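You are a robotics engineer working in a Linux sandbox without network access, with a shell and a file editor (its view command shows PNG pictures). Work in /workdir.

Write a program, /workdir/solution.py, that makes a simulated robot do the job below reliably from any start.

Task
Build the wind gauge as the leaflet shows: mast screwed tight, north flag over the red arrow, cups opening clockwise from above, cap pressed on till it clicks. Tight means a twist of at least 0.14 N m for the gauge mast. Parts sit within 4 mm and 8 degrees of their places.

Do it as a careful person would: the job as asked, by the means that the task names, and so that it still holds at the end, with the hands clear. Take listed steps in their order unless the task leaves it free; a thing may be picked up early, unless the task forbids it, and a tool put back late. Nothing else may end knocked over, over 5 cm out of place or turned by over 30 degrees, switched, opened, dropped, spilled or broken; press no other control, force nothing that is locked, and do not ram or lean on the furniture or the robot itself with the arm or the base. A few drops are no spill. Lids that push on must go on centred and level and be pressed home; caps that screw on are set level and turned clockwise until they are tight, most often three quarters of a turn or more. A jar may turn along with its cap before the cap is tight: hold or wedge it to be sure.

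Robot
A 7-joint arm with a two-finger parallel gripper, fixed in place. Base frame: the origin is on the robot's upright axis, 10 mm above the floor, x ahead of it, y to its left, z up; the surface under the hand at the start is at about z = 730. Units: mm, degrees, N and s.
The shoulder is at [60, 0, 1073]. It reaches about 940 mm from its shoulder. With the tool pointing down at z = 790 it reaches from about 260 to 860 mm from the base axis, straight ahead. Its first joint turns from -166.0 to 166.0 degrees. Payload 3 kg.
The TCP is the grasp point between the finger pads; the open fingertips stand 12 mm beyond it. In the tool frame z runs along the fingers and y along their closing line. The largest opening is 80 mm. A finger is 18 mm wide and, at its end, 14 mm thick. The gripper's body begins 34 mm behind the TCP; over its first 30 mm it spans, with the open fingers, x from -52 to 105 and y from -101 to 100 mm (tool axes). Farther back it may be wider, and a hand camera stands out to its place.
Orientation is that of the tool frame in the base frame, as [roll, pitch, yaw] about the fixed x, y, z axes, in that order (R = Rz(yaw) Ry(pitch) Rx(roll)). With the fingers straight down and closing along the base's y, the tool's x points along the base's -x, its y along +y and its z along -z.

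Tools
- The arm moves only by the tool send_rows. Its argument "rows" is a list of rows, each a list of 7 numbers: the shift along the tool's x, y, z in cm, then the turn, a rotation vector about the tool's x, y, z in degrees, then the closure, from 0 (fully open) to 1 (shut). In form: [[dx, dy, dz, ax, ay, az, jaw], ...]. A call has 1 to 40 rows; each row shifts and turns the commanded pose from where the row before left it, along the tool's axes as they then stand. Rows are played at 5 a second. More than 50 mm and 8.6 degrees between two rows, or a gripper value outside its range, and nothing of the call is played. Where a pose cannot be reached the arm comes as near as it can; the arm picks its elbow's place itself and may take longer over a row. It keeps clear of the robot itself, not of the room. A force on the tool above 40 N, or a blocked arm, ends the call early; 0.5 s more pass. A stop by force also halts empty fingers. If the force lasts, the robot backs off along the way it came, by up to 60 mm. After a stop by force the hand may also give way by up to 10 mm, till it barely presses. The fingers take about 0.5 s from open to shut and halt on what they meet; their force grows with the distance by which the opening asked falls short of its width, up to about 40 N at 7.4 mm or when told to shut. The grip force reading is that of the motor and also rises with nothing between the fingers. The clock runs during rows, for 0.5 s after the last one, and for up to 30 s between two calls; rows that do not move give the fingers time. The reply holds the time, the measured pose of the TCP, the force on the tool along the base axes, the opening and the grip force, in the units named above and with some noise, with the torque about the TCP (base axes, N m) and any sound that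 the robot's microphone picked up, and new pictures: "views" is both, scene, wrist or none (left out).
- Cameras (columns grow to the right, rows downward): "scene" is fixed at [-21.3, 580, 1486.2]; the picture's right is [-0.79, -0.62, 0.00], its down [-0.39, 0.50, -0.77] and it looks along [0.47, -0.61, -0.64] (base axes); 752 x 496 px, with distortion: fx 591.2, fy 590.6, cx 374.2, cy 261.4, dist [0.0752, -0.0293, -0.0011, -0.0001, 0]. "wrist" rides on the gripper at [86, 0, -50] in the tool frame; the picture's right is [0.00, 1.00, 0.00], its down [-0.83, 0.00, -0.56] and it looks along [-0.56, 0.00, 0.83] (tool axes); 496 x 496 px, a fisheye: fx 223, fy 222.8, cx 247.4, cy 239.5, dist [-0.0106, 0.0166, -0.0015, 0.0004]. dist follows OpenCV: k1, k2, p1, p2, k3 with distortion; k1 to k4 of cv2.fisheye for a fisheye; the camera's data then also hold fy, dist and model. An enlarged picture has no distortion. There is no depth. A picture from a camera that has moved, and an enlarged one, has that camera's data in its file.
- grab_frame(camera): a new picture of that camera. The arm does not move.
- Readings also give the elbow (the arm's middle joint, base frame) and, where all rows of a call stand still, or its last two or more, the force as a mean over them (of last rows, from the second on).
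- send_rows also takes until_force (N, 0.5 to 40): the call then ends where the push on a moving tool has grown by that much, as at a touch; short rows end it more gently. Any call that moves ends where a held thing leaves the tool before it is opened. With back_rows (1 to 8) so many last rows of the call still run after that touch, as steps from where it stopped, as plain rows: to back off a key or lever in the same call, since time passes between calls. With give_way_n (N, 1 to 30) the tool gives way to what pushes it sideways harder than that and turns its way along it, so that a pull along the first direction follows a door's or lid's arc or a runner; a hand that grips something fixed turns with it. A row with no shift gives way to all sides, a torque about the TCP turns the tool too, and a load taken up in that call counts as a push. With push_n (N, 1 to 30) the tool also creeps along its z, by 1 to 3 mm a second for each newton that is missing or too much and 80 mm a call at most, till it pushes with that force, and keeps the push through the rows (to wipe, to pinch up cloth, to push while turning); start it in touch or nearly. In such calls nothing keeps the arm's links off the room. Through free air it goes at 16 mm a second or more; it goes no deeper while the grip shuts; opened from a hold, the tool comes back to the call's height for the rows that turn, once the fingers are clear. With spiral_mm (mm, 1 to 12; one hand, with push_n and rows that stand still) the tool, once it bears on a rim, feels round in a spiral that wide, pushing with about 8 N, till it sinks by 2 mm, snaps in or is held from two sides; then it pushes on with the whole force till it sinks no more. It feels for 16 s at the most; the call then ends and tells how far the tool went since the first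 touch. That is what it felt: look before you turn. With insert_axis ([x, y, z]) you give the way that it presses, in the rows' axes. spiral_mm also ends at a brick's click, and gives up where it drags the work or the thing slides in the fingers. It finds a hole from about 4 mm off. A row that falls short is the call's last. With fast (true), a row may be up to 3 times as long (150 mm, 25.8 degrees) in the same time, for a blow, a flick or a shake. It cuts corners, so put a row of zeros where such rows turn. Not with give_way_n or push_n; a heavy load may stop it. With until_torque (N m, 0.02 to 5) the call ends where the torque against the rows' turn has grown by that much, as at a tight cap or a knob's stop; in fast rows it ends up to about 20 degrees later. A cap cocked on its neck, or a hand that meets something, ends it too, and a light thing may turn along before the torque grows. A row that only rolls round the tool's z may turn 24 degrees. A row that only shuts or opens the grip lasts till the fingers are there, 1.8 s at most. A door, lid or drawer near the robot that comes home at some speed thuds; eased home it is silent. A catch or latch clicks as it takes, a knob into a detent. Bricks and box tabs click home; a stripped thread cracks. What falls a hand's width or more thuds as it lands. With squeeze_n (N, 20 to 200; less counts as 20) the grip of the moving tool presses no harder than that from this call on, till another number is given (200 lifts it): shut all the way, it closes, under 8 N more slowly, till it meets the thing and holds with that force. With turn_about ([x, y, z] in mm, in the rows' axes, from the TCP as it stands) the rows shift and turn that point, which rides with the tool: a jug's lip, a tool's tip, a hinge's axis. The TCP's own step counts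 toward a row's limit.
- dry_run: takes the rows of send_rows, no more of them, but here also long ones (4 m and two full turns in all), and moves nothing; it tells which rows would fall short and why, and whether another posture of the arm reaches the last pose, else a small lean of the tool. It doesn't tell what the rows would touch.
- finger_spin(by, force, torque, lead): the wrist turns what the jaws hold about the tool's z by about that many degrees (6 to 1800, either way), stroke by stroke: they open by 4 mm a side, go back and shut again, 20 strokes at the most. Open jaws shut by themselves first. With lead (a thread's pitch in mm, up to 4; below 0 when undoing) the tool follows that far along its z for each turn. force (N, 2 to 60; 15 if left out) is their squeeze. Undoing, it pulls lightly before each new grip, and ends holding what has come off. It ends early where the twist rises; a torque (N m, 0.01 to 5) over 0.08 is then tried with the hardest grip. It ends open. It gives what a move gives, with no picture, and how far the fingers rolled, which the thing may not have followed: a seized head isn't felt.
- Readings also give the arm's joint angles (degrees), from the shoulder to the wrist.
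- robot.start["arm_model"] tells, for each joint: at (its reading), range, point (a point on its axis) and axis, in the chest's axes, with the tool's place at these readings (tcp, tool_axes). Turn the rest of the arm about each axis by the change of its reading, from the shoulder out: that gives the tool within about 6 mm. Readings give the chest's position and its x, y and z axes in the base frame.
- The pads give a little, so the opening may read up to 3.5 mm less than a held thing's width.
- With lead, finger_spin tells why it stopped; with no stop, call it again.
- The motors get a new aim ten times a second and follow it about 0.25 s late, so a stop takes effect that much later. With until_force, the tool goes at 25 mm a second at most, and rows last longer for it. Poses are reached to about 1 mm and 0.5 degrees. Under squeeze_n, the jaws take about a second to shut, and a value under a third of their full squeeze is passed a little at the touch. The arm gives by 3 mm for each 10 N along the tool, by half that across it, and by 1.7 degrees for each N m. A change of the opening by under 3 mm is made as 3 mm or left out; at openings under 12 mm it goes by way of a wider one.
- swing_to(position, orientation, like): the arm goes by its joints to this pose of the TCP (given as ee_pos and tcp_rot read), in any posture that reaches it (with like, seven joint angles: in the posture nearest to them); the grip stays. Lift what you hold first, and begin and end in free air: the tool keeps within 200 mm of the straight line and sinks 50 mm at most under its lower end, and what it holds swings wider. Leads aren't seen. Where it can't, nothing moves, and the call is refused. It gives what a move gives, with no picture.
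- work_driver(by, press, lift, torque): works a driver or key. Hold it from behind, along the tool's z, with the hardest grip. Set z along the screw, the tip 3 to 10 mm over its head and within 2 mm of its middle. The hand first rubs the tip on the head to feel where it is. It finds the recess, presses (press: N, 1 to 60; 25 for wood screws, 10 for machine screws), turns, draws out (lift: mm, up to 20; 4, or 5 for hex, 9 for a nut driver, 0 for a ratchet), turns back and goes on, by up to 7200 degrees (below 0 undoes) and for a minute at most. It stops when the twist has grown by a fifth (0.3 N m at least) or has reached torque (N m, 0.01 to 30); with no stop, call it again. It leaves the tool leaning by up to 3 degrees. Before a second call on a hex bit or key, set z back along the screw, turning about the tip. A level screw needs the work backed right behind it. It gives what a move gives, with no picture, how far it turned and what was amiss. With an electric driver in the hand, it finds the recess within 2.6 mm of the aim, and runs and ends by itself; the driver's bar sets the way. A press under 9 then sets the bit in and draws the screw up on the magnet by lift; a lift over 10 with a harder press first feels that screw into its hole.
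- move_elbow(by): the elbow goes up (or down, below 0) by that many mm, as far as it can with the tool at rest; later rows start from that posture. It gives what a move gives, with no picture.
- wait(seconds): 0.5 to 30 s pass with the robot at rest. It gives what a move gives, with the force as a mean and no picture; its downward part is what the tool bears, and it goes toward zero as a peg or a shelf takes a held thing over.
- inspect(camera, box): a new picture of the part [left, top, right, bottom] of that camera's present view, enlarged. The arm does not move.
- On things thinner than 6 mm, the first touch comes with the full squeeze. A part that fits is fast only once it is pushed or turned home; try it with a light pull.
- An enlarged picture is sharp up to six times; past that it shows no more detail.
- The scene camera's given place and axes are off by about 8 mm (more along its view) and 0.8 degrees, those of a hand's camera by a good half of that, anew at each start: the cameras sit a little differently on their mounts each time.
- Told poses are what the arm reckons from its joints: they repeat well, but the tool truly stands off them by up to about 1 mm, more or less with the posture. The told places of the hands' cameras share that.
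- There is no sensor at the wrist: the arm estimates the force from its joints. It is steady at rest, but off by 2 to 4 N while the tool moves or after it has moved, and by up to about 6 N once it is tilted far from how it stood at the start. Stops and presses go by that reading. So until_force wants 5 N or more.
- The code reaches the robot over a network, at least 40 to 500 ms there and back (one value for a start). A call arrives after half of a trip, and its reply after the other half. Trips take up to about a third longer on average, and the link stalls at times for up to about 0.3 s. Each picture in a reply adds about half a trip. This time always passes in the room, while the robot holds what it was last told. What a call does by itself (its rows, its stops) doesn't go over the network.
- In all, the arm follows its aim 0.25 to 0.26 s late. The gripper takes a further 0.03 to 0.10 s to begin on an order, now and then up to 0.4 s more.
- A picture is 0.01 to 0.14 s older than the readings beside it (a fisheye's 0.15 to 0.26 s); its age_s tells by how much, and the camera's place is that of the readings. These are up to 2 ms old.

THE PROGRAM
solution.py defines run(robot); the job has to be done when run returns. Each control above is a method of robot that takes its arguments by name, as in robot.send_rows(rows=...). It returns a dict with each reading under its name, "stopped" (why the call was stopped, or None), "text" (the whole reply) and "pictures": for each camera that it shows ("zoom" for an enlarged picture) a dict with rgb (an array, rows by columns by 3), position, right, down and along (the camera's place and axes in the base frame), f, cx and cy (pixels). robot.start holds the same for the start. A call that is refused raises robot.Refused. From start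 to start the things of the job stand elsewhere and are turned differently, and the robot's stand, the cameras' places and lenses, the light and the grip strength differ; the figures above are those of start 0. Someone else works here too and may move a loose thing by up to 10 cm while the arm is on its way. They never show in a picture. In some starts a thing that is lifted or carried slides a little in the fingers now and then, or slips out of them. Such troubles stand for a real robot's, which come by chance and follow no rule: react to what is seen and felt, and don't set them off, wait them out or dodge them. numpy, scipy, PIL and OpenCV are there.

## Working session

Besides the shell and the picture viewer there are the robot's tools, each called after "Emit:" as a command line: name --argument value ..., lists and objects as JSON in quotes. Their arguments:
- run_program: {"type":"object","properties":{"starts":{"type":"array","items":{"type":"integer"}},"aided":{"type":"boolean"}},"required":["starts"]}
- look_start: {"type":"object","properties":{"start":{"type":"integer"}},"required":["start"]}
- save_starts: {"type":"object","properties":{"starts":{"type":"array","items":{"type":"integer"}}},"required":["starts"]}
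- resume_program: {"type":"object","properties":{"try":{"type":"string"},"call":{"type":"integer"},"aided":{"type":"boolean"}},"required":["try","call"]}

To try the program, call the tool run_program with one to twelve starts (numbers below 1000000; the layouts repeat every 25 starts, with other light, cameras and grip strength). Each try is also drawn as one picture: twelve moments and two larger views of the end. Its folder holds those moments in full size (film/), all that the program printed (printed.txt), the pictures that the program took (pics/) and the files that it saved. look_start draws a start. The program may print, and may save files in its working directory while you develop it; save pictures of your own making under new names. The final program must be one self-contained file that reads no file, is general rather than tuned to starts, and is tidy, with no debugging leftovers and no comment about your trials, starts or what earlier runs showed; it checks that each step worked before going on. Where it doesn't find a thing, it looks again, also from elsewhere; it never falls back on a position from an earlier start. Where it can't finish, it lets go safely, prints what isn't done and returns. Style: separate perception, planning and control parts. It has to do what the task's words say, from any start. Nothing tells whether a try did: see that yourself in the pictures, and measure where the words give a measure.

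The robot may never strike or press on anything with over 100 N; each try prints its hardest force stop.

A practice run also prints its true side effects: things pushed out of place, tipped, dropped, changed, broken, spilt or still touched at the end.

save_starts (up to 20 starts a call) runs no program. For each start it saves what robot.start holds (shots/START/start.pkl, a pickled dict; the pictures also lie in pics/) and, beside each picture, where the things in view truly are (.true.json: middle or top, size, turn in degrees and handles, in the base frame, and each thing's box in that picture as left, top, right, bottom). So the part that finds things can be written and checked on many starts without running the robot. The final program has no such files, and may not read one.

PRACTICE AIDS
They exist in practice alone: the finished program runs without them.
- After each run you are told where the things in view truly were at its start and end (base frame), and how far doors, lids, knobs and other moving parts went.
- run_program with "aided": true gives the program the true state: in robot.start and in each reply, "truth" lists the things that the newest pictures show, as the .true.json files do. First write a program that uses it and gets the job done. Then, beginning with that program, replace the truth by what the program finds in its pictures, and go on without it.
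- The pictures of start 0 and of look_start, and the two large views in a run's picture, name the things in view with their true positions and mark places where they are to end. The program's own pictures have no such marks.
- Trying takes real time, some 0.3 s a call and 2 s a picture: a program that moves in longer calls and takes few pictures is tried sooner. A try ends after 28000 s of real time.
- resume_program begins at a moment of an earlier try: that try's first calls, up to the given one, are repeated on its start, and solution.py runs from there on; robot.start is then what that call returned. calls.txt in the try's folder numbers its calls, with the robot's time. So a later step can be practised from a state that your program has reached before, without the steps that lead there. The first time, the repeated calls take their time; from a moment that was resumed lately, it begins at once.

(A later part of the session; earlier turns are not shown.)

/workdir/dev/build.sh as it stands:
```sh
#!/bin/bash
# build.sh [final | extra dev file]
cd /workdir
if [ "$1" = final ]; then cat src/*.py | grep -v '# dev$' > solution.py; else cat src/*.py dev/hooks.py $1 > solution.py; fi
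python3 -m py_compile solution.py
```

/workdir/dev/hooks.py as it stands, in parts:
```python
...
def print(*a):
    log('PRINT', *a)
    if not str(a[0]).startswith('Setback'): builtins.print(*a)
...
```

```bash
cd /workdir && cat dev/ev.sh dev/io.sh dev/lg.sh dev/mkres.py; P='PLAN|Setback|shut' dev/ev.sh 026_start46 | cut -c1-200 | head -30; awk '{print}' runs/026_start46/io.txt | grep -n -i "force" | head -5 | cut -c1-250
```

```text
#!/bin/bash
# ev.sh RUN [first last] : events, one line
awk -v a=${2:-0} -v b=${3:-99999} '$1>=a && $1<=b' /workdir/runs/$1/log.txt | grep -E "${P:-PRINT|SOUND|PLAN|REFUSED|False}" | cut -d' ' -f1,3- | sed 's/ tcp.*//; s/PRINT Setback: /!! /; s/PLAN //; s/REFUSED.*/REFUSED/; s/compass //; s/vane //g; s/wind //; s/three-armed //; s/gauge //; s/spacer //; s/brass //' | cut -c1-90 | awk '{k=$0; sub(/^[0-9]+ /,"",k); if(k!=p) print; p=k}' | tr '\n' ';'; echo
#!/bin/bash
# io.sh run first last
sed -n "$2,$3p" /workdir/runs/$1/io.txt | sed -E 's# / chest position: \[[^]]*\]##; s# / chest axes: \[\[[^/]*\]\]##; s# / elbow: \[[^]]*\]##; s# / joints allow[^/]*##; s# / torque: \[[^]]*\]##; s#joint angles#q#; s#; the commanded pose.*##'
#!/bin/bash
# lg.sh run [first last]: short log
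awk -v a=${2:-0} -v b=${3:-99999} '$1>=a && $1<=b' /workdir/runs/$1/log.txt | sed -E 's/stopped in row [0-9]+: the force on the tool changed.*/STOP/; s/ \/ torque.*chest axes: \[\[[^/]*\]\]//' | cut -d' ' -f1,3- | cut -c1-160
# mkres.py RUN CALL EXTRA.py : builds solution.py with the world of that moment embedded
exec(open('/workdir/dev/lib.py').read())
import base64,subprocess
run,call=sys.argv[1],int(sys.argv[2])
w=pickle.load(open([f for f in sorted(glob.glob(f'/workdir/runs/{run}/ov/w*.pkl')) if int(f[-8:-4])<=call][-1],'rb'))
v=pickle.load(open(f'/workdir/runs/{run}/ov/003.pkl','rb'))['views'][0];w['error']=inverse(v['told'])@v['camera']
def plain(x):
    if isinstance(x,np.ndarray): return 'np.array(%r)'%x.tolist()
    if isinstance(x,dict): return '{'+','.join('%r:%s'%(k,plain(v)) for k,v in x.items())+'}'
    if isinstance(x,(list,tuple)): return '['+','.join(map(plain,x))+']'
    return repr(x.item() if hasattr(x,'item') else x)
open('/tmp/extra.py','w').write('\n_W=%s\n_RUN=%r,%d\n'%(plain(w),run,call)+open('/workdir/dev/resume.py').read()+open(sys.argv[3]).read())
subprocess.run(['/workdir/dev/build.sh','/tmp/extra.py'])
49 north flag -> park R c4.0 +3>+3;57 shut 0.00 55.14 [-2.4 -1.4 -10.7 -0.5 -0.8 -0.5];58 !! the jaws missed the north flag.;65 north flag -> park R c5.7 -19>-19;73 shut 10.00 56.14 [0.5 0.2 -0.3 -0.5
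2:2 swing_to {'position': '[422.6 364 1095.5]', 'orientation': '[180 0 -134.9]', 'like': '[45.1 -6.9 0 122.8 0 64 0.1]'} -> t: 3.9 / ee_pos: [422.7, 364.1, 1095.1] / tcp_rot: [179.9, 0.0, -134.8] / force: [-1.4, 0.5, 0.9] / torque: [-0.23, -0.15, -0.
3:3 wait {'seconds': 0.5} -> t: 5.0 / ee_pos: [422.6, 363.9, 1095.1] / tcp_rot: [180.0, 0.0, -134.9] / force: [-1.4, 0.6, 0.9] / mean force: [-1.37, 0.57, 0.93] / torque: [-0.24, -0.15, -0.11] / opening: 80.0 / gripper_force: 0.0 / joint angles: [46.
5:5 swing_to {'position': '[404.3 338.2 992.2]', 'orientation': '[-180 16 -135.6]', 'like': '[44.5 -10.5 -0 148.8 -0 25.7 0.1]'} -> t: 7.4 / ee_pos: [404.4, 338.2, 992.4] / tcp_rot: [-179.9, 16.1, -135.6] / force: [-1.1, 0.4, 0.8] / torque: [-0.08, -
6:6 wait {'seconds': 0.5} -> t: 8.5 / ee_pos: [404.7, 338.0, 992.2] / tcp_rot: [-179.9, 16.0, -135.6] / force: [-0.5, 0.2, 1.4] / mean force: [-0.49, 0.23, 1.42] / torque: [-0.03, -0.11, -0.15] / opening: 80.0 / gripper_force: 0.0 / joint angles: [44
8:8 swing_to {'position': '[479.1 284.5 978.2]', 'orientation': '[-162 18.1 -39.8]', 'like': '[24.5 -2.7 5.6 139.7 39.1 37.9 -137.5]'} -> t: 12.7 / ee_pos: [479.0, 284.3, 978.2] / tcp_rot: [-161.9, 18.2, -39.9] / force: [0.1, -1.3, -1.2] / torque: [-
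```

```bash
cd /workdir && cat dev/hooks.py; cat src/42_world.py
```

```text
import os, pickle, time, builtins
np.set_printoptions(suppress=True, precision=2, linewidth=200)
_T0 = time.time(); _N = [0, 0]
def _fmt(a):
    if isinstance(a, np.ndarray) and a.shape == (4, 4): a = to_vector(a).round()
    if isinstance(a, np.ndarray): return '[' + ' '.join('%g' % round(float(x), 1) for x in a.ravel()) + ']'
    return '%.2f' % a if isinstance(a, float) else str(a)
def log(*a):
    open('log.txt', 'a').write('%d %d ' % (_N[1], time.time() - _T0) + ' '.join(map(_fmt, a)).replace('\n', ' / ') + '\n')
def print(*a):
    log('PRINT', *a)
    if not str(a[0]).startswith('Setback'): builtins.print(*a)
def _draw(view, items, text):
    im = view.rgb.copy()
    for shape, T in items:
        i = visible_edges(shape, T, view)
        for p in view.project(apply(T, shape.edge[i])): cv2.circle(im, tuple((p * 8).round().astype(int).tolist()), 6, (0, 255, 255), -1, cv2.LINE_AA, 3)
    cv2.putText(im, text, (3, 22), 0, .7, (0, 0, 0), 4); cv2.putText(im, text, (3, 22), 0, .7, (255, 255, 0), 2)
    return im
def _shape_id(shape):
    for k in KINDS + [BASE, LEAFLET, HOLDER]:
        if k.shape is shape: return k.name
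    for j, (s, _) in enumerate(FITTINGS):
        if s is shape: return j
    return ('hand', round(shape.solids[0].corners[:, 1].min() * 2))
def _save(name, views, items, extra):
    os.makedirs('ov', exist_ok=True); _N[0] += 1
    log('#%d' % _N[0], name, *extra)
    views = [v for v in views if v]
    for j, v in enumerate(views):
        cv2.imwrite('ov/%03d_%d.jpg' % (_N[0], j), _draw(v, items, '%d %s' % (_N[0], name))[..., ::-1])
    pickle.dump(dict(name=name, items=[(_shape_id(s), T) for s, T in items], views=[dict(call=_CALL[id(v.rgb)], f=v.f, centre=v.centre, told=v.told, camera=v.camera, blockers=[(_shape_id(s), T) for s, T in v.blockers]) for v in views]), open('ov/%03d.pkl' % _N[0], 'wb'))
def show(name, views, shape, T, *extra):
    _save(name, views, [] if T is None else [(shape, T)], extra)
def show_all(name, views, world):
    _save(name, views, [(p.kind.shape, p.pose) for p in world.parts if p.pose is not None], ())
def dump(world, planner):
    os.makedirs('ov', exist_ok=True)
    pickle.dump(dict(tray=world.tray, base=world.base.pose, leaflet=world.leaflet, parts=[(p.pose, p.mounted) for p in world.parts], kin=planner.kinematics.__dict__, shunned=planner.shunned), open('ov/w%04d.pkl' % _N[1], 'wb'))
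def describe(t):
    if t is None: return None
    part = t.part; a = part.pose @ t.grip.tool; b = t.goal.pose @ t.grip.tool
    return '%s -> %s %s c%.1f %+d>%+d' % (part.kind.name, t.goal.seat.carrier.kind.name if t.goal.seat else 'park', 'R' if t.grip.hold.is_rough else 'h%d' % [h is t.grip.hold for h in part.kind.holds].index(True), t.cost, angle_between(a[:3, 2], -UP) * np.sign(a[2, 0]), angle_between(b[:3, 2], -UP) * np.sign(b[2, 0])) + ' tcp' + _fmt(t.grip.tool[:3, 3])
_CALL = {}
class Logged:
    def __init__(s, robot): s._r = robot; s.start = robot.start; s.Refused = robot.Refused
    def __getattr__(s, name):
        def call(**k):
            try: r = getattr(s._r, name)(**k)
            except s._r.Refused as e:
                log('REFUSED', name, e, np.array(k.get('like', []))); raise
            _N[1] += 1
            if 'zoom' in r.get('pictures', {}): _CALL[id(r['pictures']['zoom']['rgb'])] = _N[1]
            kk = {a: (len(b), _fmt(np.sum(b, 0)[:6] * [10, 10, 10, 1, 1, 1])) if a == 'rows' else _fmt(np.array(b)) if isinstance(b, list) else b for a, b in k.items()}
            open('io.txt', 'a').write('%d %s %s -> %s\n' % (_N[1], name, kk, r['text'].replace('\n', ' / ')))
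            if 'sound' in r['text'].lower() or 'heard' in r['text'].lower(): log('SOUND', [l for l in r['text'].split('\n') if 'sound' in l.lower() or 'heard' in l.lower()])
            return r
        return call


# =============================================================================
# Planning: what is where, and how near the hand comes to it
# =============================================================================

@functools.lru_cache(maxsize=None)
def hand_shape(opening):
    """The hand in the tool frame. All but the fingers are a few mm too large, to keep them farther from things."""
    h = opening / 2
    finger = [tapered((12, span(18), (h, h + 14)), (-6, span(18), (h, h + 15))),
              tapered((-6, span(18), (h + 3, h + 15)), (-23, span(21), (h + 10, h + 27)), (-36, span(21), (h + 10, h + 27)))]
    body = tapered((-33, span(35), span(204)), (-41, span(45), span(210)), (-100, span(68), span(210)), (-128, span(68), span(210)))
    camera = box((64, 109), span(50), (-93, -30))
    bracket = tapered((-87, (25, 30), span(40)), (-100, (25, 85), span(40)), (-66, (80, 85), span(40)))
    connector = box((-54, -20), span(38), (-88, -45))
    wrist = lathe([(50, -108), (54, -250)], sides=12)
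    pilot = box((-70, 70), (20, 92), (-155, -109))
    return Shape(finger + [piece.moved(turn("z", 180)) for piece in finger] + [body, camera, bracket, connector, wrist, pilot])


@functools.lru_cache(maxsize=None)
def hand_outline(opening):
    """What the wrist camera sees of the hand: the fingers and the body."""
    return Shape(hand_shape(opening).solids[:5])


def ring(radius, y):
    return [(x, y, z) for x, z, _ in circle(radius, 0, 12)]


# The arm's links about the wrist's bend, whose axis is y; z runs along the forearm or along the tool.
FOREARM = Shape([Solid(circle(56, -265, 12) + circle(56, -210, 12) + ring(50, 40) + ring(48, 110) + ring(35, 130)),
                 lathe([(60, -384), (56, -265)], sides=12)])
WRIST = Shape([Solid(ring(49, -45) + ring(49, 45) + [(x + 88, y, z) for x, y, z in circle(45, -82, 12) + circle(45, 51, 12)])])


@dataclass(eq=False)
class Part:
    """One of the kit's parts. Its pose is None while it is held or lost; it is mounted once it is where it belongs."""
    kind: Kind
    pose: np.ndarray = None
    mounted: bool = False
    seat: object = None

    @property
    def middle(self):
        return apply(self.pose, self.kind.shape.middle)


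@dataclass(eq=False)
class Seat:
    """A place on a carrier, into which a part slides from above by depth.

    It may be let go at any of the drops above the place, and stands proud of it until it is fastened.
    """
    carrier: Part
    place: np.ndarray
    depth: float
    drops: tuple = (0,)
    proud: float = 0.0

    @property
    def pose(self):
        return self.carrier.pose @ self.place

    def misfit(self, part):
        """How far the part is from the place: sideways, upward, and in degrees. Parts that spin on the mast may point any way."""
        T = inverse(self.pose) @ part.pose
        if part.kind in SPINNERS or not part.kind.period:
            angle = angle_between(T[:3, 2], UP)
        else:
            angle = min(gap(T, twin)[1] for twin in part.kind.twins())
        return np.array([np.linalg.norm(T[:2, 3]), T[2, 3], angle])

    def aligned(self, part):
        """Of the part's poses that look alike, the one that is nearest to the place."""
        return min((part.pose @ twin for twin in part.kind.twins()), key=lambda T: gap(T, self.pose)[1])

    def holds(self, part, loosely=False):
        sideways, upward, angle = self.misfit(part)
        return sideways < 3.5 and -3.5 < upward < 3 + loosely * self.proud and angle < 7


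def slot(carrier, angle=0.0, reach=0.0):
    return Seat(carrier, turn("z", angle) @ shift(reach, 0, ARM_HEIGHT), TENON)


class World:
    """What is known of the bench. The tray's frame is where the base first stood."""

    def __init__(self, tray):
        self.base = Part(BASE, mounted=True)
        self.holders = [Part(HOLDER, mounted=True) for _ in HOLDERS]
        self.parts = [Part(kind) for kind in KINDS]
        self.leaflet = None
        self.lay_out(tray)

    def lay_out(self, tray):
        self.tray = self.base.pose = tray
        for holder, T in zip(self.holders, HOLDERS):
            holder.pose = tray @ T

    def part(self, kind):
        return next(part for part in self.parts if part.kind is kind)

    def loose_parts(self):
        return [part for part in self.parts if not part.mounted and part.pose is not None]

    def move(self, part, T):
        """Notes a part's new pose, and with it those of the parts that it carries."""
        for other in self.parts:
            if other.seat and other.seat.carrier is part and other.pose is not None:
                self.move(other, T @ inverse(part.pose) @ other.pose)
        part.pose = T

    @contextlib.contextmanager
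    def supposing(self, *lifted):
        """For the time of a plan, the world without these parts; all poses are put back afterwards."""
        poses = [part.pose for part in self.parts]
        for part in lifted:
            part.pose = None
        try:
            yield
        finally:
            for part, T in zip(self.parts, poses):
                part.pose = T

    def bodies(self, without=()):
        """The shape and pose of everything on the tray."""
        parts = [part for part in (self.base, *self.holders, *self.parts) if part.pose is not None and part not in without]
        return [(shape, self.tray @ T) for shape, T in FITTINGS] + [(part.kind.shape, part.pose) for part in parts]

    def obstacles(self, without=(), cluttered=False):
        leaflet = self.tray @ LEAFLET_NEAREST if self.leaflet is None else self.leaflet
        blocks = [block.moved(self.tray) for block in GROUND + KEEP_OUT + [CLUTTER] * cluttered]
        blocks += [BASE.shape.solids[0].moved(self.base.pose), LEAFLET_BULK.solids[0].moved(leaflet)]
        clouds = [apply(T, shape.cloud) for shape, T in self.bodies(without)]
        return Obstacles(Shape(blocks), clouds + [apply(leaflet, LEAFLET_BULK.edge)])


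class Obstacles:
    """Large convex blocks, and clouds of points for the small things."""

    def __init__(self, blocks, clouds):
        self.blocks, self.clouds = blocks, clouds
        self.lows = np.array([cloud.min(axis=0) for cloud in clouds])
        self.highs = np.array([cloud.max(axis=0) for cloud in clouds])

    def points_within(self, low, high):
        near = np.flatnonzero(np.all((self.lows < high) & (self.highs > low), axis=1))
        return np.concatenate([self.clouds[k] for k in near]) if len(near) else np.zeros((0, 3))

    def clearance(self, shape, T, enough):
        """How far the shape at this pose stays from everything, up to enough."""
        corners = apply(T, shape.corners)
        least = min(enough, self.blocks.distance(corners).min())
        points = self.points_within(corners.min(axis=0) - enough, corners.max(axis=0) + enough)
        local = T[:3, :3].T @ (points - T[:3, 3]).T
        near = np.all((local > shape.low[:, None] - enough) & (local < shape.high[:, None] + enough), axis=0)
        return min(least, shape.distance(local[:, near].T).min()) if near.any() else least
```

```bash
cd /workdir && cat dev/resume.py; dev/io.sh 026_start46 50 76 | cut -c1-330; dev/lg.sh 026_start46 40 100
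```

```text
def job_from(robot, run, call):
    """A job with the world as the given run had it last before this call."""
    import glob
    d = '/workdir/runs/' + run
    s = int(run.split('start')[1])
    w = _W
    job = Job.__new__(Job)
    arm = Arm(robot)
    cameras = Cameras.__new__(Cameras); cameras.robot, cameras.arm = robot, arm
    cameras.lenses = {c: robot.grab_frame(camera=c)['pictures'][c] for c in ('scene', 'wrist')}
    cameras.told_mount = inverse(arm.tool) @ camera_pose(cameras.lenses['wrist']); cameras.error = w['error']
    K = Kinematics.__new__(Kinematics); K.__dict__.update(w['kin'])
    job.world = W = World(w['tray']); W.base.pose = w['base']; W.leaflet = w['leaflet']
    router = Router(K, W)
    job.mover, job.planner = Mover(arm, router), Planner(router)
    job.assembly = Assembly(job.planner)
    job.scout = Scout(job.mover, cameras)
    job.handler = Handler(job.mover, job.scout, job.planner)
    for p, (T, m) in zip(W.parts, w['parts']): p.pose, p.mounted = T, m
    for p in W.parts:
        if p.pose is not None: p.seat = next((x for x in job.assembly.steps[p] + job.assembly.racks + list(job.assembly.compass.values()) if x.carrier.mounted and x.holds(p, True)), None)
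    return job
50 send_rows {'rows': (1, '[0 0 0 0 0 0]'), 'squeeze_n': 200.0} -> t: 107.0 / ee_pos: [709.7, 219.5, 973.3] / tcp_rot: [179.8, 4.0, -69.1] / force: [-0.4, -0.4, -0.7] / mean force: [-0.32, -0.36, -0.61] / opening: 65.0 / gripper_force: 0.1 / q: [16.6, 29.5, 1.4, 91.4, 3.8, 59.5, -95.0]
51 swing_to {'position': '[699.4 246.4 842]', 'orientation': '[-180 -4 -136]', 'like': '[21.7 41.8 -0.4 90.8 -1.6 51.1 -21.6]'} -> t: 109.6 / ee_pos: [699.0, 246.7, 841.6] / tcp_rot: [-179.8, -4.1, -136.2] / force: [1.4, -0.2, 0.7] / opening: 65.0 / gripper_force: 0.0 / q: [21.5, 41.9, 0.0, 90.8, -2.2, 51.1, -20.9]
52 send_rows {'rows': (10, '[-3.5 -0.4 47.5 -0.2 -0.1 -0.2]'), 'until_force': 9} -> t: 112.2 / ee_pos: [699.3, 246.4, 794.8] / tcp_rot: [-179.9, -4.1, -136.1] / force: [-0.3, 0.7, 1.9] / opening: 65.0 / gripper_force: 0.0 / q: [21.3, 46.8, 0.1, 89.7, -2.4, 47.2, -20.9]
53 wait {'seconds': 0.5} -> t: 113.3 / ee_pos: [699.3, 246.4, 795.0] / tcp_rot: [-179.9, -4.1, -136.1] / force: [-0.3, 0.6, 1.9] / mean force: [-0.34, 0.63, 1.91] / opening: 65.0 / gripper_force: 0.1 / q: [21.3, 46.8, 0.1, 89.8, -2.4, 47.2, -20.9]
54 inspect {'camera': 'wrist', 'box': '[151 192 343 383]'} -> 2.04 times; it has an f, cx and cy of its own
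55 send_rows {'rows': (6, '[-3.5 1.5 25.8 -0.1 -0.1 -0.5]'), 'until_force': 9} -> t: 115.4 / ee_pos: [699.8, 248.9, 768.6] / tcp_rot: [179.7, -4.0, -135.2] / force: [0.2, -0.9, 0.9] / opening: 65.0 / gripper_force: 0.2 / q: [21.0, 50.1, 0.5, 88.2, -2.4, 45.5, -21.7]
56 send_rows {'rows': (6, '[-0.1 -0.1 7.1 0 0 0]'), 'until_force': 6} -> t: 117.2 / ee_pos: [699.9, 248.7, 763.0] / tcp_rot: [179.9, -3.9, -135.3] / force: [-1.0, -1.0, 3.0] / opening: 64.9 / gripper_force: 0.1 / q: [21.1, 50.7, 0.4, 88.1, -2.5, 44.9, -21.5]
57 send_rows {'rows': (1, '[0 0 0 0 0 0]'), 'squeeze_n': 20.0} -> t: 118.9 / ee_pos: [702.7, 249.8, 774.5] / tcp_rot: [179.5, -3.2, -135.1] / force: [-0.1, 0.9, 5.9] / mean force: [-0.49, -2.94, 13.25] / opening: 0.0 / gripper_force: 17.4 / q: [20.7, 49.6, 0.9, 88.2, -2.2, 45.4, -22.1]/ stops so far: 1, the hardest at 112 N / st
58 send_rows {'rows': (1, '[0 0 0 0 0 0]'), 'squeeze_n': 200.0} -> t: 120.5 / ee_pos: [702.4, 249.7, 774.5] / tcp_rot: [179.5, -3.3, -135.1] / force: [0.2, -0.2, 0.4] / mean force: [0.09, -0.15, 0.51] / opening: 65.5 / gripper_force: 0.1 / q: [20.7, 49.5, 0.9, 88.3, -2.2, 45.4, -22.1]/ stops so far: 1, the hardest at 112 N
59 send_rows {'rows': (6, '[3.7 0.6 -63.9 0 0 0]')} -> t: 122.4 / ee_pos: [701.2, 248.5, 836.0] / tcp_rot: [179.5, -3.3, -135.6] / force: [0.8, 0.0, -1.1] / opening: 65.5 / gripper_force: 0.0 / q: [20.5, 42.6, 1.1, 90.4, -2.1, 50.3, -21.7]/ stops so far: 1, the hardest at 112 N
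60 swing_to {'position': '[670.1 235.1 970.9]', 'orientation': '[180 5 -158.9]', 'like': '[21.1 21.5 0 105.8 0 47.7 -0.1]'} -> t: 123.9 / ee_pos: [670.3, 235.1, 970.3] / tcp_rot: [180.0, 5.1, -159.0] / force: [0.2, 1.4, 0.2] / opening: 65.5 / gripper_force: 0.0 / q: [23.1, 21.6, -2.2, 105.8, 1.1, 47.6, -0.7] / stops so far: 1, t
61 wait {'seconds': 0.5} -> t: 125.0 / ee_pos: [670.2, 234.7, 970.8] / tcp_rot: [-180.0, 5.0, -158.8] / force: [0.2, 2.1, 0.1] / mean force: [0.15, 2.13, 0.14] / opening: 65.5 / gripper_force: 0.2 / q: [23.1, 21.6, -2.2, 105.8, 1.1, 47.7, -0.8] / stops so far: 1, the hardest at 112 N
62 inspect {'camera': 'wrist', 'box': '[195 132 301 237]'} -> 4.21 times; it has an f, cx and cy of its own
63 swing_to {'position': '[710.3 221.3 971.5]', 'orientation': '[-180 4 -68.9]', 'like': '[17.2 29.7 0.9 91.4 4.2 59.1 -95.3]'} -> t: 128.4 / ee_pos: [710.7, 221.2, 971.0] / tcp_rot: [-179.8, 4.2, -68.8] / force: [-0.4, 2.9, 1.0] / opening: 65.5 / gripper_force: 0.0 / q: [16.2, 29.7, 2.0, 91.5, 3.7, 58.9, -95.2] / stops so far: 
64 wait {'seconds': 0.5} -> t: 129.4 / ee_pos: [710.4, 221.7, 971.1] / tcp_rot: [-179.9, 4.2, -68.8] / force: [-0.3, 3.3, 0.7] / mean force: [-0.39, 3.28, 0.79] / opening: 65.5 / gripper_force: 0.0 / q: [16.2, 29.7, 2.0, 91.5, 3.7, 58.9, -95.1] / stops so far: 1, the hardest at 112 N
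65 inspect {'camera': 'wrist', 'box': '[195 131 302 236]'} -> 4.16 times; it has an f, cx and cy of its own
66 send_rows {'rows': (1, '[0 0 0 0 0 0]'), 'squeeze_n': 200.0} -> t: 134.0 / ee_pos: [710.4, 221.7, 971.1] / tcp_rot: [-179.9, 4.2, -68.8] / force: [-0.3, 3.3, 0.9] / mean force: [-0.37, 3.3, 0.85] / opening: 65.5 / gripper_force: 0.1 / q: [16.2, 29.7, 2.0, 91.5, 3.7, 58.9, -95.1]/ stops so far: 1, the hardest at 112 N
67 swing_to {'position': '[692.1 254.8 841.7]', 'orientation': '[-180 20 -152]', 'like': '[19.9 35.3 2.2 111.7 4.1 13.2 -10.3]'} -> t: 136.8 / ee_pos: [691.7, 254.6, 841.7] / tcp_rot: [-179.9, 19.9, -152.0] / force: [0.3, 1.2, -1.2] / opening: 65.5 / gripper_force: 0.0 / q: [20.3, 35.2, 1.8, 111.7, 4.1, 13.3, -10.1] / stops so f
68 send_rows {'rows': (8, '[13.2 0 37.7 -0.1 -0.1 0]'), 'until_force': 9} -> t: 139.1 / ee_pos: [692.6, 254.8, 801.7] / tcp_rot: [-179.8, 19.9, -152.0] / force: [0.3, 2.3, 1.0] / opening: 65.5 / gripper_force: 0.0 / q: [20.1, 40.5, 2.1, 110.0, 4.0, 9.8, -10.4]/ stops so far: 1, the hardest at 112 N
69 wait {'seconds': 0.5} -> t: 140.2 / ee_pos: [692.5, 254.8, 801.7] / tcp_rot: [-179.8, 19.9, -152.0] / force: [0.1, 2.4, 0.8] / mean force: [0.15, 2.3, 0.84] / opening: 65.5 / gripper_force: 0.2 / q: [20.1, 40.4, 2.1, 110.0, 4.0, 9.8, -10.4] / stops so far: 1, the hardest at 112 N
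70 inspect {'camera': 'wrist', 'box': '[143 170 351 377]'} -> 1.89 times; it has an f, cx and cy of its own
71 send_rows {'rows': (6, '[9.5 2 23.2 -0.2 -0.1 -0]'), 'until_force': 9} -> t: 142.3 / ee_pos: [690.3, 256.0, 777.1] / tcp_rot: [179.8, 20.3, -152.1] / force: [0.2, 1.8, 0.6] / opening: 65.5 / gripper_force: 0.0 / q: [19.6, 43.6, 2.8, 109.2, 4.2, 7.0, -10.7]/ stops so far: 1, the hardest at 112 N
72 send_rows {'rows': (7, '[2.4 -0.2 7.6 0 0 0]'), 'until_force': 6} -> t: 144.3 / ee_pos: [690.6, 256.3, 770.4] / tcp_rot: [179.6, 20.4, -152.0] / force: [-0.3, 1.2, 4.0] / opening: 65.5 / gripper_force: 0.1 / q: [19.1, 44.6, 3.3, 108.7, 4.2, 6.5, -11.1]/ stops so far: 1, the hardest at 112 N
73 send_rows {'rows': (1, '[0 0 0 0 0 0]'), 'squeeze_n': 20.0} -> t: 145.5 / ee_pos: [690.1, 256.0, 771.7] / tcp_rot: [179.8, 20.2, -151.3] / force: [-5.1, -0.9, 6.0] / mean force: [-2.72, 0.1, 5.34] / opening: 10.0 / gripper_force: 21.6 / q: [18.9, 44.4, 3.5, 108.7, 3.9, 7.0, -11.6]/ stops so far: 1, the hardest at 112 N
74 send_rows {'rows': (6, '[-10.4 0.1 -28.2 0 0 0]'), 'until_force': 15} -> t: 147.2 / ee_pos: [690.5, 256.1, 798.1] / tcp_rot: [179.7, 20.1, -151.9] / force: [0.1, 2.1, -0.2] / opening: 8.9 / gripper_force: 21.6 / q: [19.3, 40.8, 3.1, 110.1, 4.0, 9.3, -10.8]/ stops so far: 1, the hardest at 112 N
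75 wait {'seconds': 0.5} -> t: 148.4 / ee_pos: [690.6, 256.1, 798.2] / tcp_rot: [179.7, 20.1, -151.9] / force: [0.1, 2.1, -0.2] / mean force: [0.12, 2.08, -0.22] / opening: 8.9 / gripper_force: 22.1 / q: [19.3, 40.8, 3.1, 110.1, 4.0, 9.2, -10.8] / stops so far: 1, the hardest at 112 N
76 send_rows {'rows': (4, '[-16.5 0.2 -45.1 0 0 0]')} -> t: 149.9 / ee_pos: [690.4, 256.0, 846.6] / tcp_rot: [179.7, 20.0, -151.9] / force: [-0.3, 0.0, -0.9] / opening: 8.9 / gripper_force: 21.9 / q: [19.3, 34.6, 2.9, 112.1, 3.9, 13.5, -10.3]/ stops so far: 1, the hardest at 112 N
43 #4 examine east flag 0.73
49 #5 examine north flag 0.63
49 PLAN north flag -> park R c4.0 +3>+3 tcp[-1.2 10.2 12.5]
54 #6 hover north flag 0.69 [-1.9 0.2 1.2 0 0.4 -0.1]
57 shut 0.00 55.14 [-2.4 -1.4 -10.7 -0.5 -0.8 -0.5]
58 PRINT Setback: the jaws missed the north flag.
65 #7 examine north flag 0.84
65 PLAN north flag -> park R c5.7 -19>-19 tcp[-1 15 12.5]
70 #8 hover north flag 0.78 [0.1 0.2 1.8 0 0 0]
73 shut 10.00 56.14 [0.5 0.2 -0.3 -0.5 -0.2 -0.6]
88 #9 examine east flag 0.86
88 PLAN east flag -> holder h2 c2.6 -25>+47 tcp[0 9.2 1.8]
94 #10 measure holder 0.95 [0.1 -0.6 0.3 0 -0 -0]
99 #11 hover east flag 0.90 [-0.3 -0.4 1.1 0.1 -0.3 -0.1]
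```

```bash
cd /workdir && dev/lg.sh 026_start31 895 1020 | grep -E "PLAN|enter|held|home" | cut -c1-130; dev/lg.sh 026_start38 1360 1520 | grep -E "PLAN|enter|home|PRINT" | cut -c1-130; grep -n "def right_side_up" -A22 src/32_search.py
```

```text
899 #136 held three-armed rotor 0.83 [-0.1 0.3 0.1 -0 -0 0.1] 11.60
905 #137 held three-armed rotor 0.84 [0.1 -0.2 0.3 0.1 0.2 -0] 11.60
908 enter [-0.2 -0 -2.4] [-0.9 -1.5 1.5] STOP
911 #139 held three-armed rotor 0.82 [0 -0 0.1 0 0 -0] 11.60
914 enter [-0.9 -0.2 -2.7] [0.2 -1.6 2.1] STOP
917 #141 held three-armed rotor 0.83 [-0.1 0.1 -0.1 -0.1 -0.1 0] 11.60
920 enter [0.2 0 -0.8] [-0.1 -2.8 1.2] STOP
923 #143 held three-armed rotor 0.83 [0.1 -0.1 0.3 0 0.1 -0] 11.60
926 enter [-0.8 0.2 -1.3] [0 -2.7 1.2] STOP
929 #145 held three-armed rotor 0.83 [-0.1 -0 -0.1 -0 -0.2 -0] 11.60
932 enter [0.1 -0.5 -1.1] [2.8 -0.9 1.6] STOP
935 #147 held three-armed rotor 0.84 [-0.1 0 -0.1 0 -0.2 0] 11.60
938 enter [-0.8 -0.1 -0.8] [0.5 -1.2 2.6] STOP
941 #149 held three-armed rotor 0.82 [-0 -0.1 0.1 0 0 -0] 11.60
944 enter [-0.2 -0.4 -0.9] [1.7 -0.2 3.3] STOP
947 #151 held three-armed rotor 0.81 [0 -0 0.1 0 -0.1 0] 11.60
950 enter [-0.3 -0.3 -1.2] [0.2 0.9 1.4] STOP
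953 #153 held three-armed rotor 0.83 [0 0.3 0.1 0 0 -0] 11.60
956 enter [0.3 -0 -7] [2.9 0.2 -0.5] None
958 home [0.3 0.2 -0.2] [0.2 -2 6.5] None
979 PLAN wind cup -> three-armed rotor h9 c1.5 -10>+83 tcp[0.4 4.4 38.4]
996 #160 held wind cup 0.66 [0.2 -0.2 0.2 0.3 -0.2 -0] 56.00
1002 #161 held wind cup 0.68 [-0.1 0.1 -0.1 0 0.1 -0] 56.00
1006 enter [-0.2 -0.3 -12.3] [0 -1 0.3] None
1008 #163 held wind cup 0.70 [-0 0.1 -0.1 0.1 0 -0] 56.00
1010 home [-0.9 -0.5 -3.7] [-2.9 -5 4.2] None
1370 enter [-0.4 -0.3 -0.8] [-0.2 0.8 1.8] STOP
1376 enter [0.1 0.8 0.6] [1 -0.2 0.4] STOP
1382 enter [-0.6 0.5 -0.6] [-0.1 0.3 1.6] STOP
1388 enter [-0.1 -0.4 0.8] [-2.2 -0.5 1.9] STOP
1394 enter [0.1 0.5 1.1] [-1.1 0.1 1.3] STOP
1400 enter [-0.3 -0.1 0.8] [-1.1 0.9 2.3] STOP
1406 enter [0.4 0.1 0.6] [-0.4 0.5 0.9] STOP
1412 enter [0.2 0.2 0.6] [0.6 0.9 1.8] STOP
1418 enter [-0.3 0.4 0.8] [-1.8 -0.4 1.4] STOP
1424 enter [0.4 0.5 1] [0 1.4 0.9] STOP
1430 enter [-0 -0.1 1] [0 1.9 0.4] STOP
1431 PRINT Setback: the three-armed rotor doesn't find its way in.
1446 PLAN three-armed rotor -> gauge mast h1 c1.3 +0>+0 tcp[-14 24.2 13]
1472 enter [-0.7 -0.4 -7.6] [0.5 1.7 0.3] None
1474 home [-0.3 0.2 1.2] [-2.3 -2.1 9.4] None
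1495 PLAN wind cup -> three-armed rotor h6 c1.5 -10>+80 tcp[0 5.7 38.3]
221:def right_side_up(fit, views):
222-    """A cup's outline is nearly the same either way round; the ring in its bottom tells which way it faces."""
223-    views = showing(views, apply(fit[1], CUP.shape.middle))[:3]
224-    other = refine(CUP.shape, fit[1] @ shift(y=-2) @ turn("z", 180), views)
225-    return max(fit, other, key=lambda entry: entry[0] + ring_evidence(entry[1], views)) if views else fit
226-
227-
228-def arrow_north(fit, views):
229-    """The base's outline is the same after each quarter turn; the red arrow tells which way it faces."""
230-    marks = BASE.shape.skin[BASE.shape.skin_paint == ARROW.paint]
231-
232-    def redness(T):
233-        return max(sample(view.paints[RED], view.project(apply(T, marks))[None]).mean() for view in views)
234-
235-    T = max((fit[1] @ quarter for quarter in spoke_turns(4)), key=redness)
236-    return fit[0] * min(1.0, 2 * redness(T)), T
237-
238-
239-def search(kind, views, spots, reach, unusual=False):
240-    """The likeliest (support, pose) entries for a part whose middle is within reach of a point over one of the spots."""
241-    template = Template(kind.shape)
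242-    turns = resting_turns(kind, unusual)
243-    guesses = []
```

```bash
cd /workdir && cat dev/probes.py; python3 dev/probes.py '.' 025 026 | cut -c1-330 | head -50
```

```text
import re,glob,sys,numpy as np
from scipy.spatial.transform import Rotation
for d in [d for r in sys.argv[2:] for d in sorted(glob.glob(f'/workdir/runs/{r}_start*'))]:
    io=open(d+'/io.txt').read().split('\n');g=lambda c,k:np.array(re.search(k+r': \[(.*?)\]',io[c-1]).group(1).split(','),float)
    cur=[];name=''
    def flush(final):
        if len(cur)>=2 and re.search(sys.argv[1],name):
            R=Rotation.from_euler('xyz',g(cur[0][0],'tcp_rot'),degrees=True).as_matrix();y=R[:2,1]/np.linalg.norm(R[:2,1]);x=np.array([-y[1],y[0]])
            ref=g(final or cur[0][0],'ee_pos')
            print(d[-11:],name,cur[0][0],'OK' if final else 'FAIL',' '.join('(%.1f %.1f|%.1f)'%((g(c,'ee_pos')-ref)[:2]@x,(g(c,'ee_pos')-ref)[:2]@y,s) for c,s in cur))
        cur.clear()
    for l in open(d+'/log.txt'):
        w=l.split();c=int(w[0])
        if w[2]=='PLAN': flush(None);name=w[4]
        if w[2]=='enter': cur.append((c,-float(w[5].strip(']'))))
        if w[2]=='home': flush(c)
025_start25 flag 363 OK (0.5 -2.1|0.4) (0.3 -0.2|12.2)
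025_start26 cup 995 OK (2.7 -0.4|3.4) (0.4 0.3|12.2)
025_start27 cup 1348 FAIL (0.0 0.0|7.7) (2.8 1.7|5.4) (3.0 3.8|4.8) (4.0 1.2|4.6) (1.4 4.1|4.4) (6.2 2.7|4.3) (2.7 1.2|4.2) (4.2 5.6|4.7) (8.8 1.0|3.7) (8.7 5.7|4.4) (8.4 0.3|3.9)
025_start27 cup 1473 FAIL (0.0 0.0|3.6) (-1.5 0.4|3.6) (-1.8 -2.1|3.3) (-1.5 1.6|3.4) (-4.0 1.0|3.4) (-2.2 -1.0|4.0) (-8.3 -0.6|3.9) (-7.8 3.5|3.1) (-11.6 2.3|3.1) (-7.8 -2.8|3.9) (-6.3 2.4|3.6)
025_start27 cup 1594 OK (-0.7 0.4|5.2) (0.6 -0.5|11.9)
025_start27 cap 1653 OK (1.4 -0.8|0.9) (0.1 -0.0|5.7)
025_start28 boom 772 OK (-1.8 -0.5|3.7) (-0.4 -0.3|7.5)
025_start32 flag 466 OK (-1.2 -1.1|-0.7) (-0.0 -0.1|12.4)
025_start33 cup 93 OK (0.4 -0.3|1.4) (-0.1 0.1|12.6)
025_start36 cross 92 OK (0.3 0.9|1.6) (0.5 -0.4|6.9)
025_start36 flag 472 OK (-1.3 0.1|1.0) (-3.5 -0.1|-2.1) (-1.7 0.7|0.3) (-3.0 -1.7|-1.6) (-3.4 1.7|-1.8) (-1.5 -1.7|-1.9) (-4.4 0.7|-2.1) (-0.8 2.6|-2.1) (-5.0 -1.8|-1.8) (-0.2 0.1|10.9)
025_start36 boom 684 OK (-0.1 -0.1|2.1) (-0.8 1.8|0.5) (0.5 -0.1|6.9)
025_start36 tail 802 OK (-1.8 -1.0|5.5) (-0.6 0.8|13.0)
025_start36 cup 1072 OK (-1.7 -1.1|7.2) (0.1 0.2|12.6)
025_start38 flag 249 OK (1.5 1.8|2.3) (2.7 1.3|2.4) (2.1 2.8|2.3) (2.7 0.9|2.0) (3.7 2.0|2.3) (-0.0 0.1|4.6)
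025_start38 flag 471 OK (2.0 -1.4|-2.6) (0.1 -0.1|13.2)
025_start38 flag 596 OK (2.1 0.2|0.9) (2.3 1.8|1.0) (0.1 -0.1|13.6)
025_start38 bearing 1075 OK (2.0 0.7|1.1) (-0.1 0.1|7.4)
025_start38 pointer 1280 OK (-0.3 -2.8|5.9) (0.9 -2.8|6.4) (0.3 -3.6|6.1) (-0.8 -3.6|6.0) (-0.4 -5.8|5.9) (-2.5 -4.0|5.6) (0.5 0.5|4.7) (3.8 -3.6|4.8) (2.3 -4.6|4.8) (0.1 -0.2|11.7)
025_start38 cup 1690 OK (1.0 0.5|1.8) (-0.8 1.7|-1.2) (-0.2 -0.1|12.0)
025_start38 cup 1780 OK (-1.4 1.1|-0.5) (-0.1 1.7|-0.6) (-2.2 2.3|-0.9) (-1.5 -0.8|-0.9) (0.5 0.1|11.8)
025_start45 cross 117 OK (0.8 -0.5|1.0) (0.1 -0.3|6.1)
025_start45 cup 1226 OK (0.3 -4.3|6.7) (1.3 -1.1|4.3) (0.6 -0.2|12.4)
025_start48 cup 1028 OK (0.7 -0.1|6.8) (0.1 -1.3|4.9) (-2.2 -1.9|4.6) (0.1 -0.3|12.4)
025_start48 cup 1103 FAIL (0.0 0.0|5.3) (-0.2 -1.3|4.1) (-1.6 0.1|4.7) (2.6 -0.6|4.7) (-1.4 -1.2|4.6) (1.5 1.9|5.1) (2.0 -3.2|4.6) (3.3 1.7|4.7) (-1.6 1.1|4.7) (4.5 -2.7|4.7) (1.1 2.5|5.0)
026_start25 flag 437 OK (0.7 -0.1|1.0) (0.5 -1.5|1.0) (-0.3 0.5|12.3)
026_start25 cup 1317 OK (2.1 3.0|11.8) (-13.4 3.0|13.3) (0.6 1.8|4.3) (-0.3 -0.1|12.4)
026_start30 tail 776 OK (-2.4 -1.9|5.6) (-0.0 -0.4|12.4)
026_start31 cross 119 OK (-1.1 -0.6|1.3) (0.6 -0.4|6.4)
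026_start31 rotor 908 OK (0.7 0.8|2.4) (0.6 0.8|2.7) (2.9 1.0|0.8) (0.7 -2.1|1.3) (-0.2 2.6|1.1) (-2.0 -0.4|0.8) (2.4 -0.6|0.9) (1.8 3.2|1.2) (-0.3 0.1|7.0)
026_start34 flag 450 OK (1.2 1.2|-0.2) (0.9 -0.0|12.6)
026_start34 flag 572 OK (0.1 1.4|1.2) (0.5 0.1|11.5)
026_start34 flag 772 OK (-0.5 2.3|-0.5) (-0.5 3.5|-0.5) (1.3 1.9|-0.6) (-2.6 1.7|-0.8) (-0.1 0.3|11.9)
026_start34 flag 852 FAIL (0.0 0.0|-1.4) (2.0 -1.0|-1.9) (0.8 -1.1|-2.1) (2.2 1.4|-2.2) (3.5 -1.0|-1.9) (-0.6 0.1|-2.3) (1.9 -3.0|-2.4) (4.9 2.1|-2.6) (1.0 2.2|-2.7) (-0.3 -2.6|-2.4) (6.3 -0.7|-2.2)
026_start34 flag 1048 OK (0.8 2.0|-0.7) (-0.1 -0.1|11.6)
026_start34 rotor 1416 OK (-0.4 2.2|-0.4) (0.4 2.9|-0.5) (-0.4 0.7|7.2)
026_start34 cup 1532 OK (-1.9 0.1|6.0) (0.5 -0.9|5.7) (1.8 1.8|5.4) (0.2 1.1|5.5) (0.1 -0.4|13.9)
026_start34 cap 1741 FAIL (0.0 0.0|-3.9) (0.0 -1.8|-3.9) (1.4 -0.4|-3.6) (-1.2 -0.8|-3.9) (-0.7 1.6|-3.7) (1.5 -2.3|-3.4) (1.9 1.3|-3.6) (-3.2 0.2|-4.1) (-1.5 -3.4|-3.6) (3.2 -0.8|-3.7) (-1.6 2.3|-3.7)
026_start34 cap 1846 FAIL (0.0 0.0|-2.9) (-0.7 -1.0|-2.9) (-1.8 0.8|-3.2) (0.9 -1.7|-2.7) (-2.5 -2.5|-2.9) (1.4 0.9|-3.1) (-0.4 -3.8|-2.9) (-3.6 -0.3|-2.8) (-0.6 2.3|-3.0) (3.4 -0.4|-2.7) (-0.6 -1.8|-2.9)
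026_start34 cap 1950 FAIL (0.0 0.0|-3.3) (0.0 -1.9|-3.5) (-1.2 0.0|-3.3) (1.5 -0.0|-3.5) (0.9 2.0|-3.3) (-1.9 -1.9|-3.3) (2.5 -1.7|-3.5) (-1.8 1.5|-3.3) (2.7 0.5|-3.5) (0.2 -3.5|-3.3) (-3.5 -0.4|-3.3)
026_start34 cap 2053 FAIL (0.0 0.0|-3.1) (1.0 0.2|-3.2) (-1.4 -0.1|-2.9) (0.6 -2.0|-3.1) (0.1 2.3|-3.2) (2.6 0.8|-3.1) (2.5 -1.7|-2.8) (-2.2 -1.3|-3.0) (-1.9 1.6|-3.5) (2.1 2.5|-3.4) (0.1 -3.4|-3.2)
026_start38 flag 249 OK (1.2 0.5|3.3) (1.8 1.0|3.2) (0.0 -0.3|12.9)
026_start38 flag 452 OK (2.5 -0.2|0.1) (2.7 0.0|-0.2) (-0.4 -2.0|-0.2) (0.1 -0.1|13.0)
026_start38 flag 589 OK (1.3 0.6|2.7) (-0.1 1.6|2.7) (2.5 1.8|2.8) (-0.2 -0.5|5.2)
026_start38 bearing 713 OK (2.8 0.4|2.0) (2.2 -0.4|2.2) (2.2 2.0|2.2) (-0.4 0.1|7.1)
026_start38 tail 945 FAIL (0.0 0.0|3.1) (1.8 0.4|3.3) (0.3 1.4|3.2) (-1.3 0.4|2.5) (1.5 1.5|2.8) (1.7 -0.5|2.5) (2.7 1.1|2.5) (-1.0 4.0|2.9) (3.9 3.3|2.3) (1.1 5.4|2.3) (-0.5 -0.3|1.6)
026_start38 rotor 1370 FAIL (0.0 0.0|0.8) (-1.0 1.6|-0.6) (-0.6 -0.5|0.6) (1.5 0.6|-0.8) (-2.4 -0.4|-1.1) (0.1 -2.5|-0.8) (-0.3 3.1|-0.6) (1.9 -1.4|-0.6) (-2.0 -1.8|-0.8) (-3.2 2.6|-1.0) (1.6 1.9|-1.0)
026_start38 cup 1576 FAIL (0.0 0.0|5.1) (-1.7 0.9|4.9) (-3.1 0.8|4.9) (0.2 0.2|4.3) (-2.2 -2.2|5.0) (-1.8 2.5|5.0) (-4.0 -1.0|4.2) (-4.2 1.5|4.6) (-0.2 -2.5|4.6) (-1.8 1.8|5.0) (-4.3 3.3|4.5)
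026_start38 cup 1746 OK (-5.4 -1.6|6.2) (-0.2 -0.6|12.3)
026_start39 pointer 782 OK (-3.2 1.9|2.3) (-2.2 0.6|2.7) (-1.7 -0.8|2.2) (-3.7 -0.3|2.1) (0.2 0.2|12.6)
```

```bash
cd /workdir && cat > /tmp/sim.py <<'EOF'
import numpy as np,itertools
from scipy.spatial.distance import cdist
O=np.array(list(itertools.product(np.linspace(-4.5,4.5,31),repeat=2)))
def run(metric,edge,slope,cham,tm,cap,N=400):
    rng=np.random.default_rng(0);D=cdist(O,O,metric);C=np.clip((edge-D)*slope,0,.9);ns=[]
    for _ in range(N):
        m=rng.standard_t(3,2)*0.9;miss=[]
        for n in range(1,21):
            b=(2+np.sum(O**2,1))**-2
            for k,s in miss:
                b=b*(1-C[k])
                if cham and s>min(x for _,x in miss)+1.2: b=b*(0.1+(D[k]<1.8))
            k=np.argmax(C@b);e=O[k]+rng.normal(0,.35,2)-m;d=np.linalg.norm(e,tm)
            if d<cap: break
            miss.append((k,(2.3*(1.9-d) if d<1.5 else 0)+rng.normal(0,.25)))
        ns.append(n)
    ns=np.array(ns);return '%.2f >11 %.3f >14 %.3f'%(ns.mean(),(ns>11).mean(),(ns>14).mean())
for cfg in [('chebyshev',1.8,1,0),('chebyshev',1.8,1,1),('euclidean',1.8,1,0),('euclidean',1.8,1,1),('euclidean',1.6,1,0),('euclidean',1.6,1,1)]:
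    print(cfg,run(*cfg,2,.95),'|',run(*cfg,2,.7),'|',run(*cfg,np.inf,1.15))
EOF
time OPENBLAS_NUM_THREADS=1 python3 /tmp/sim.py
```

```text
('chebyshev', 1.8, 1, 0) 7.49 >11 0.292 >14 0.287 | 11.90 >11 0.562 >14 0.560 | 4.62 >11 0.130 >14 0.115
('chebyshev', 1.8, 1, 1) 4.49 >11 0.080 >14 0.045 | 5.97 >11 0.125 >14 0.095 | 3.37 >11 0.048 >14 0.033
('euclidean', 1.8, 1, 0) 7.39 >11 0.265 >14 0.240 | 10.46 >11 0.468 >14 0.445 | 3.98 >11 0.102 >14 0.065
('euclidean', 1.8, 1, 1) 4.75 >11 0.087 >14 0.055 | 6.12 >11 0.125 >14 0.072 | 3.42 >11 0.048 >14 0.028
('euclidean', 1.6, 1, 0) 6.49 >11 0.225 >14 0.177 | 10.68 >11 0.455 >14 0.438 | 4.18 >11 0.098 >14 0.055
('euclidean', 1.6, 1, 1) 4.41 >11 0.087 >14 0.043 | 6.09 >11 0.128 >14 0.075 | 4.06 >11 0.095 >14 0.052
real	0m7.147s
user	0m6.988s
sys	0m0.070s
```

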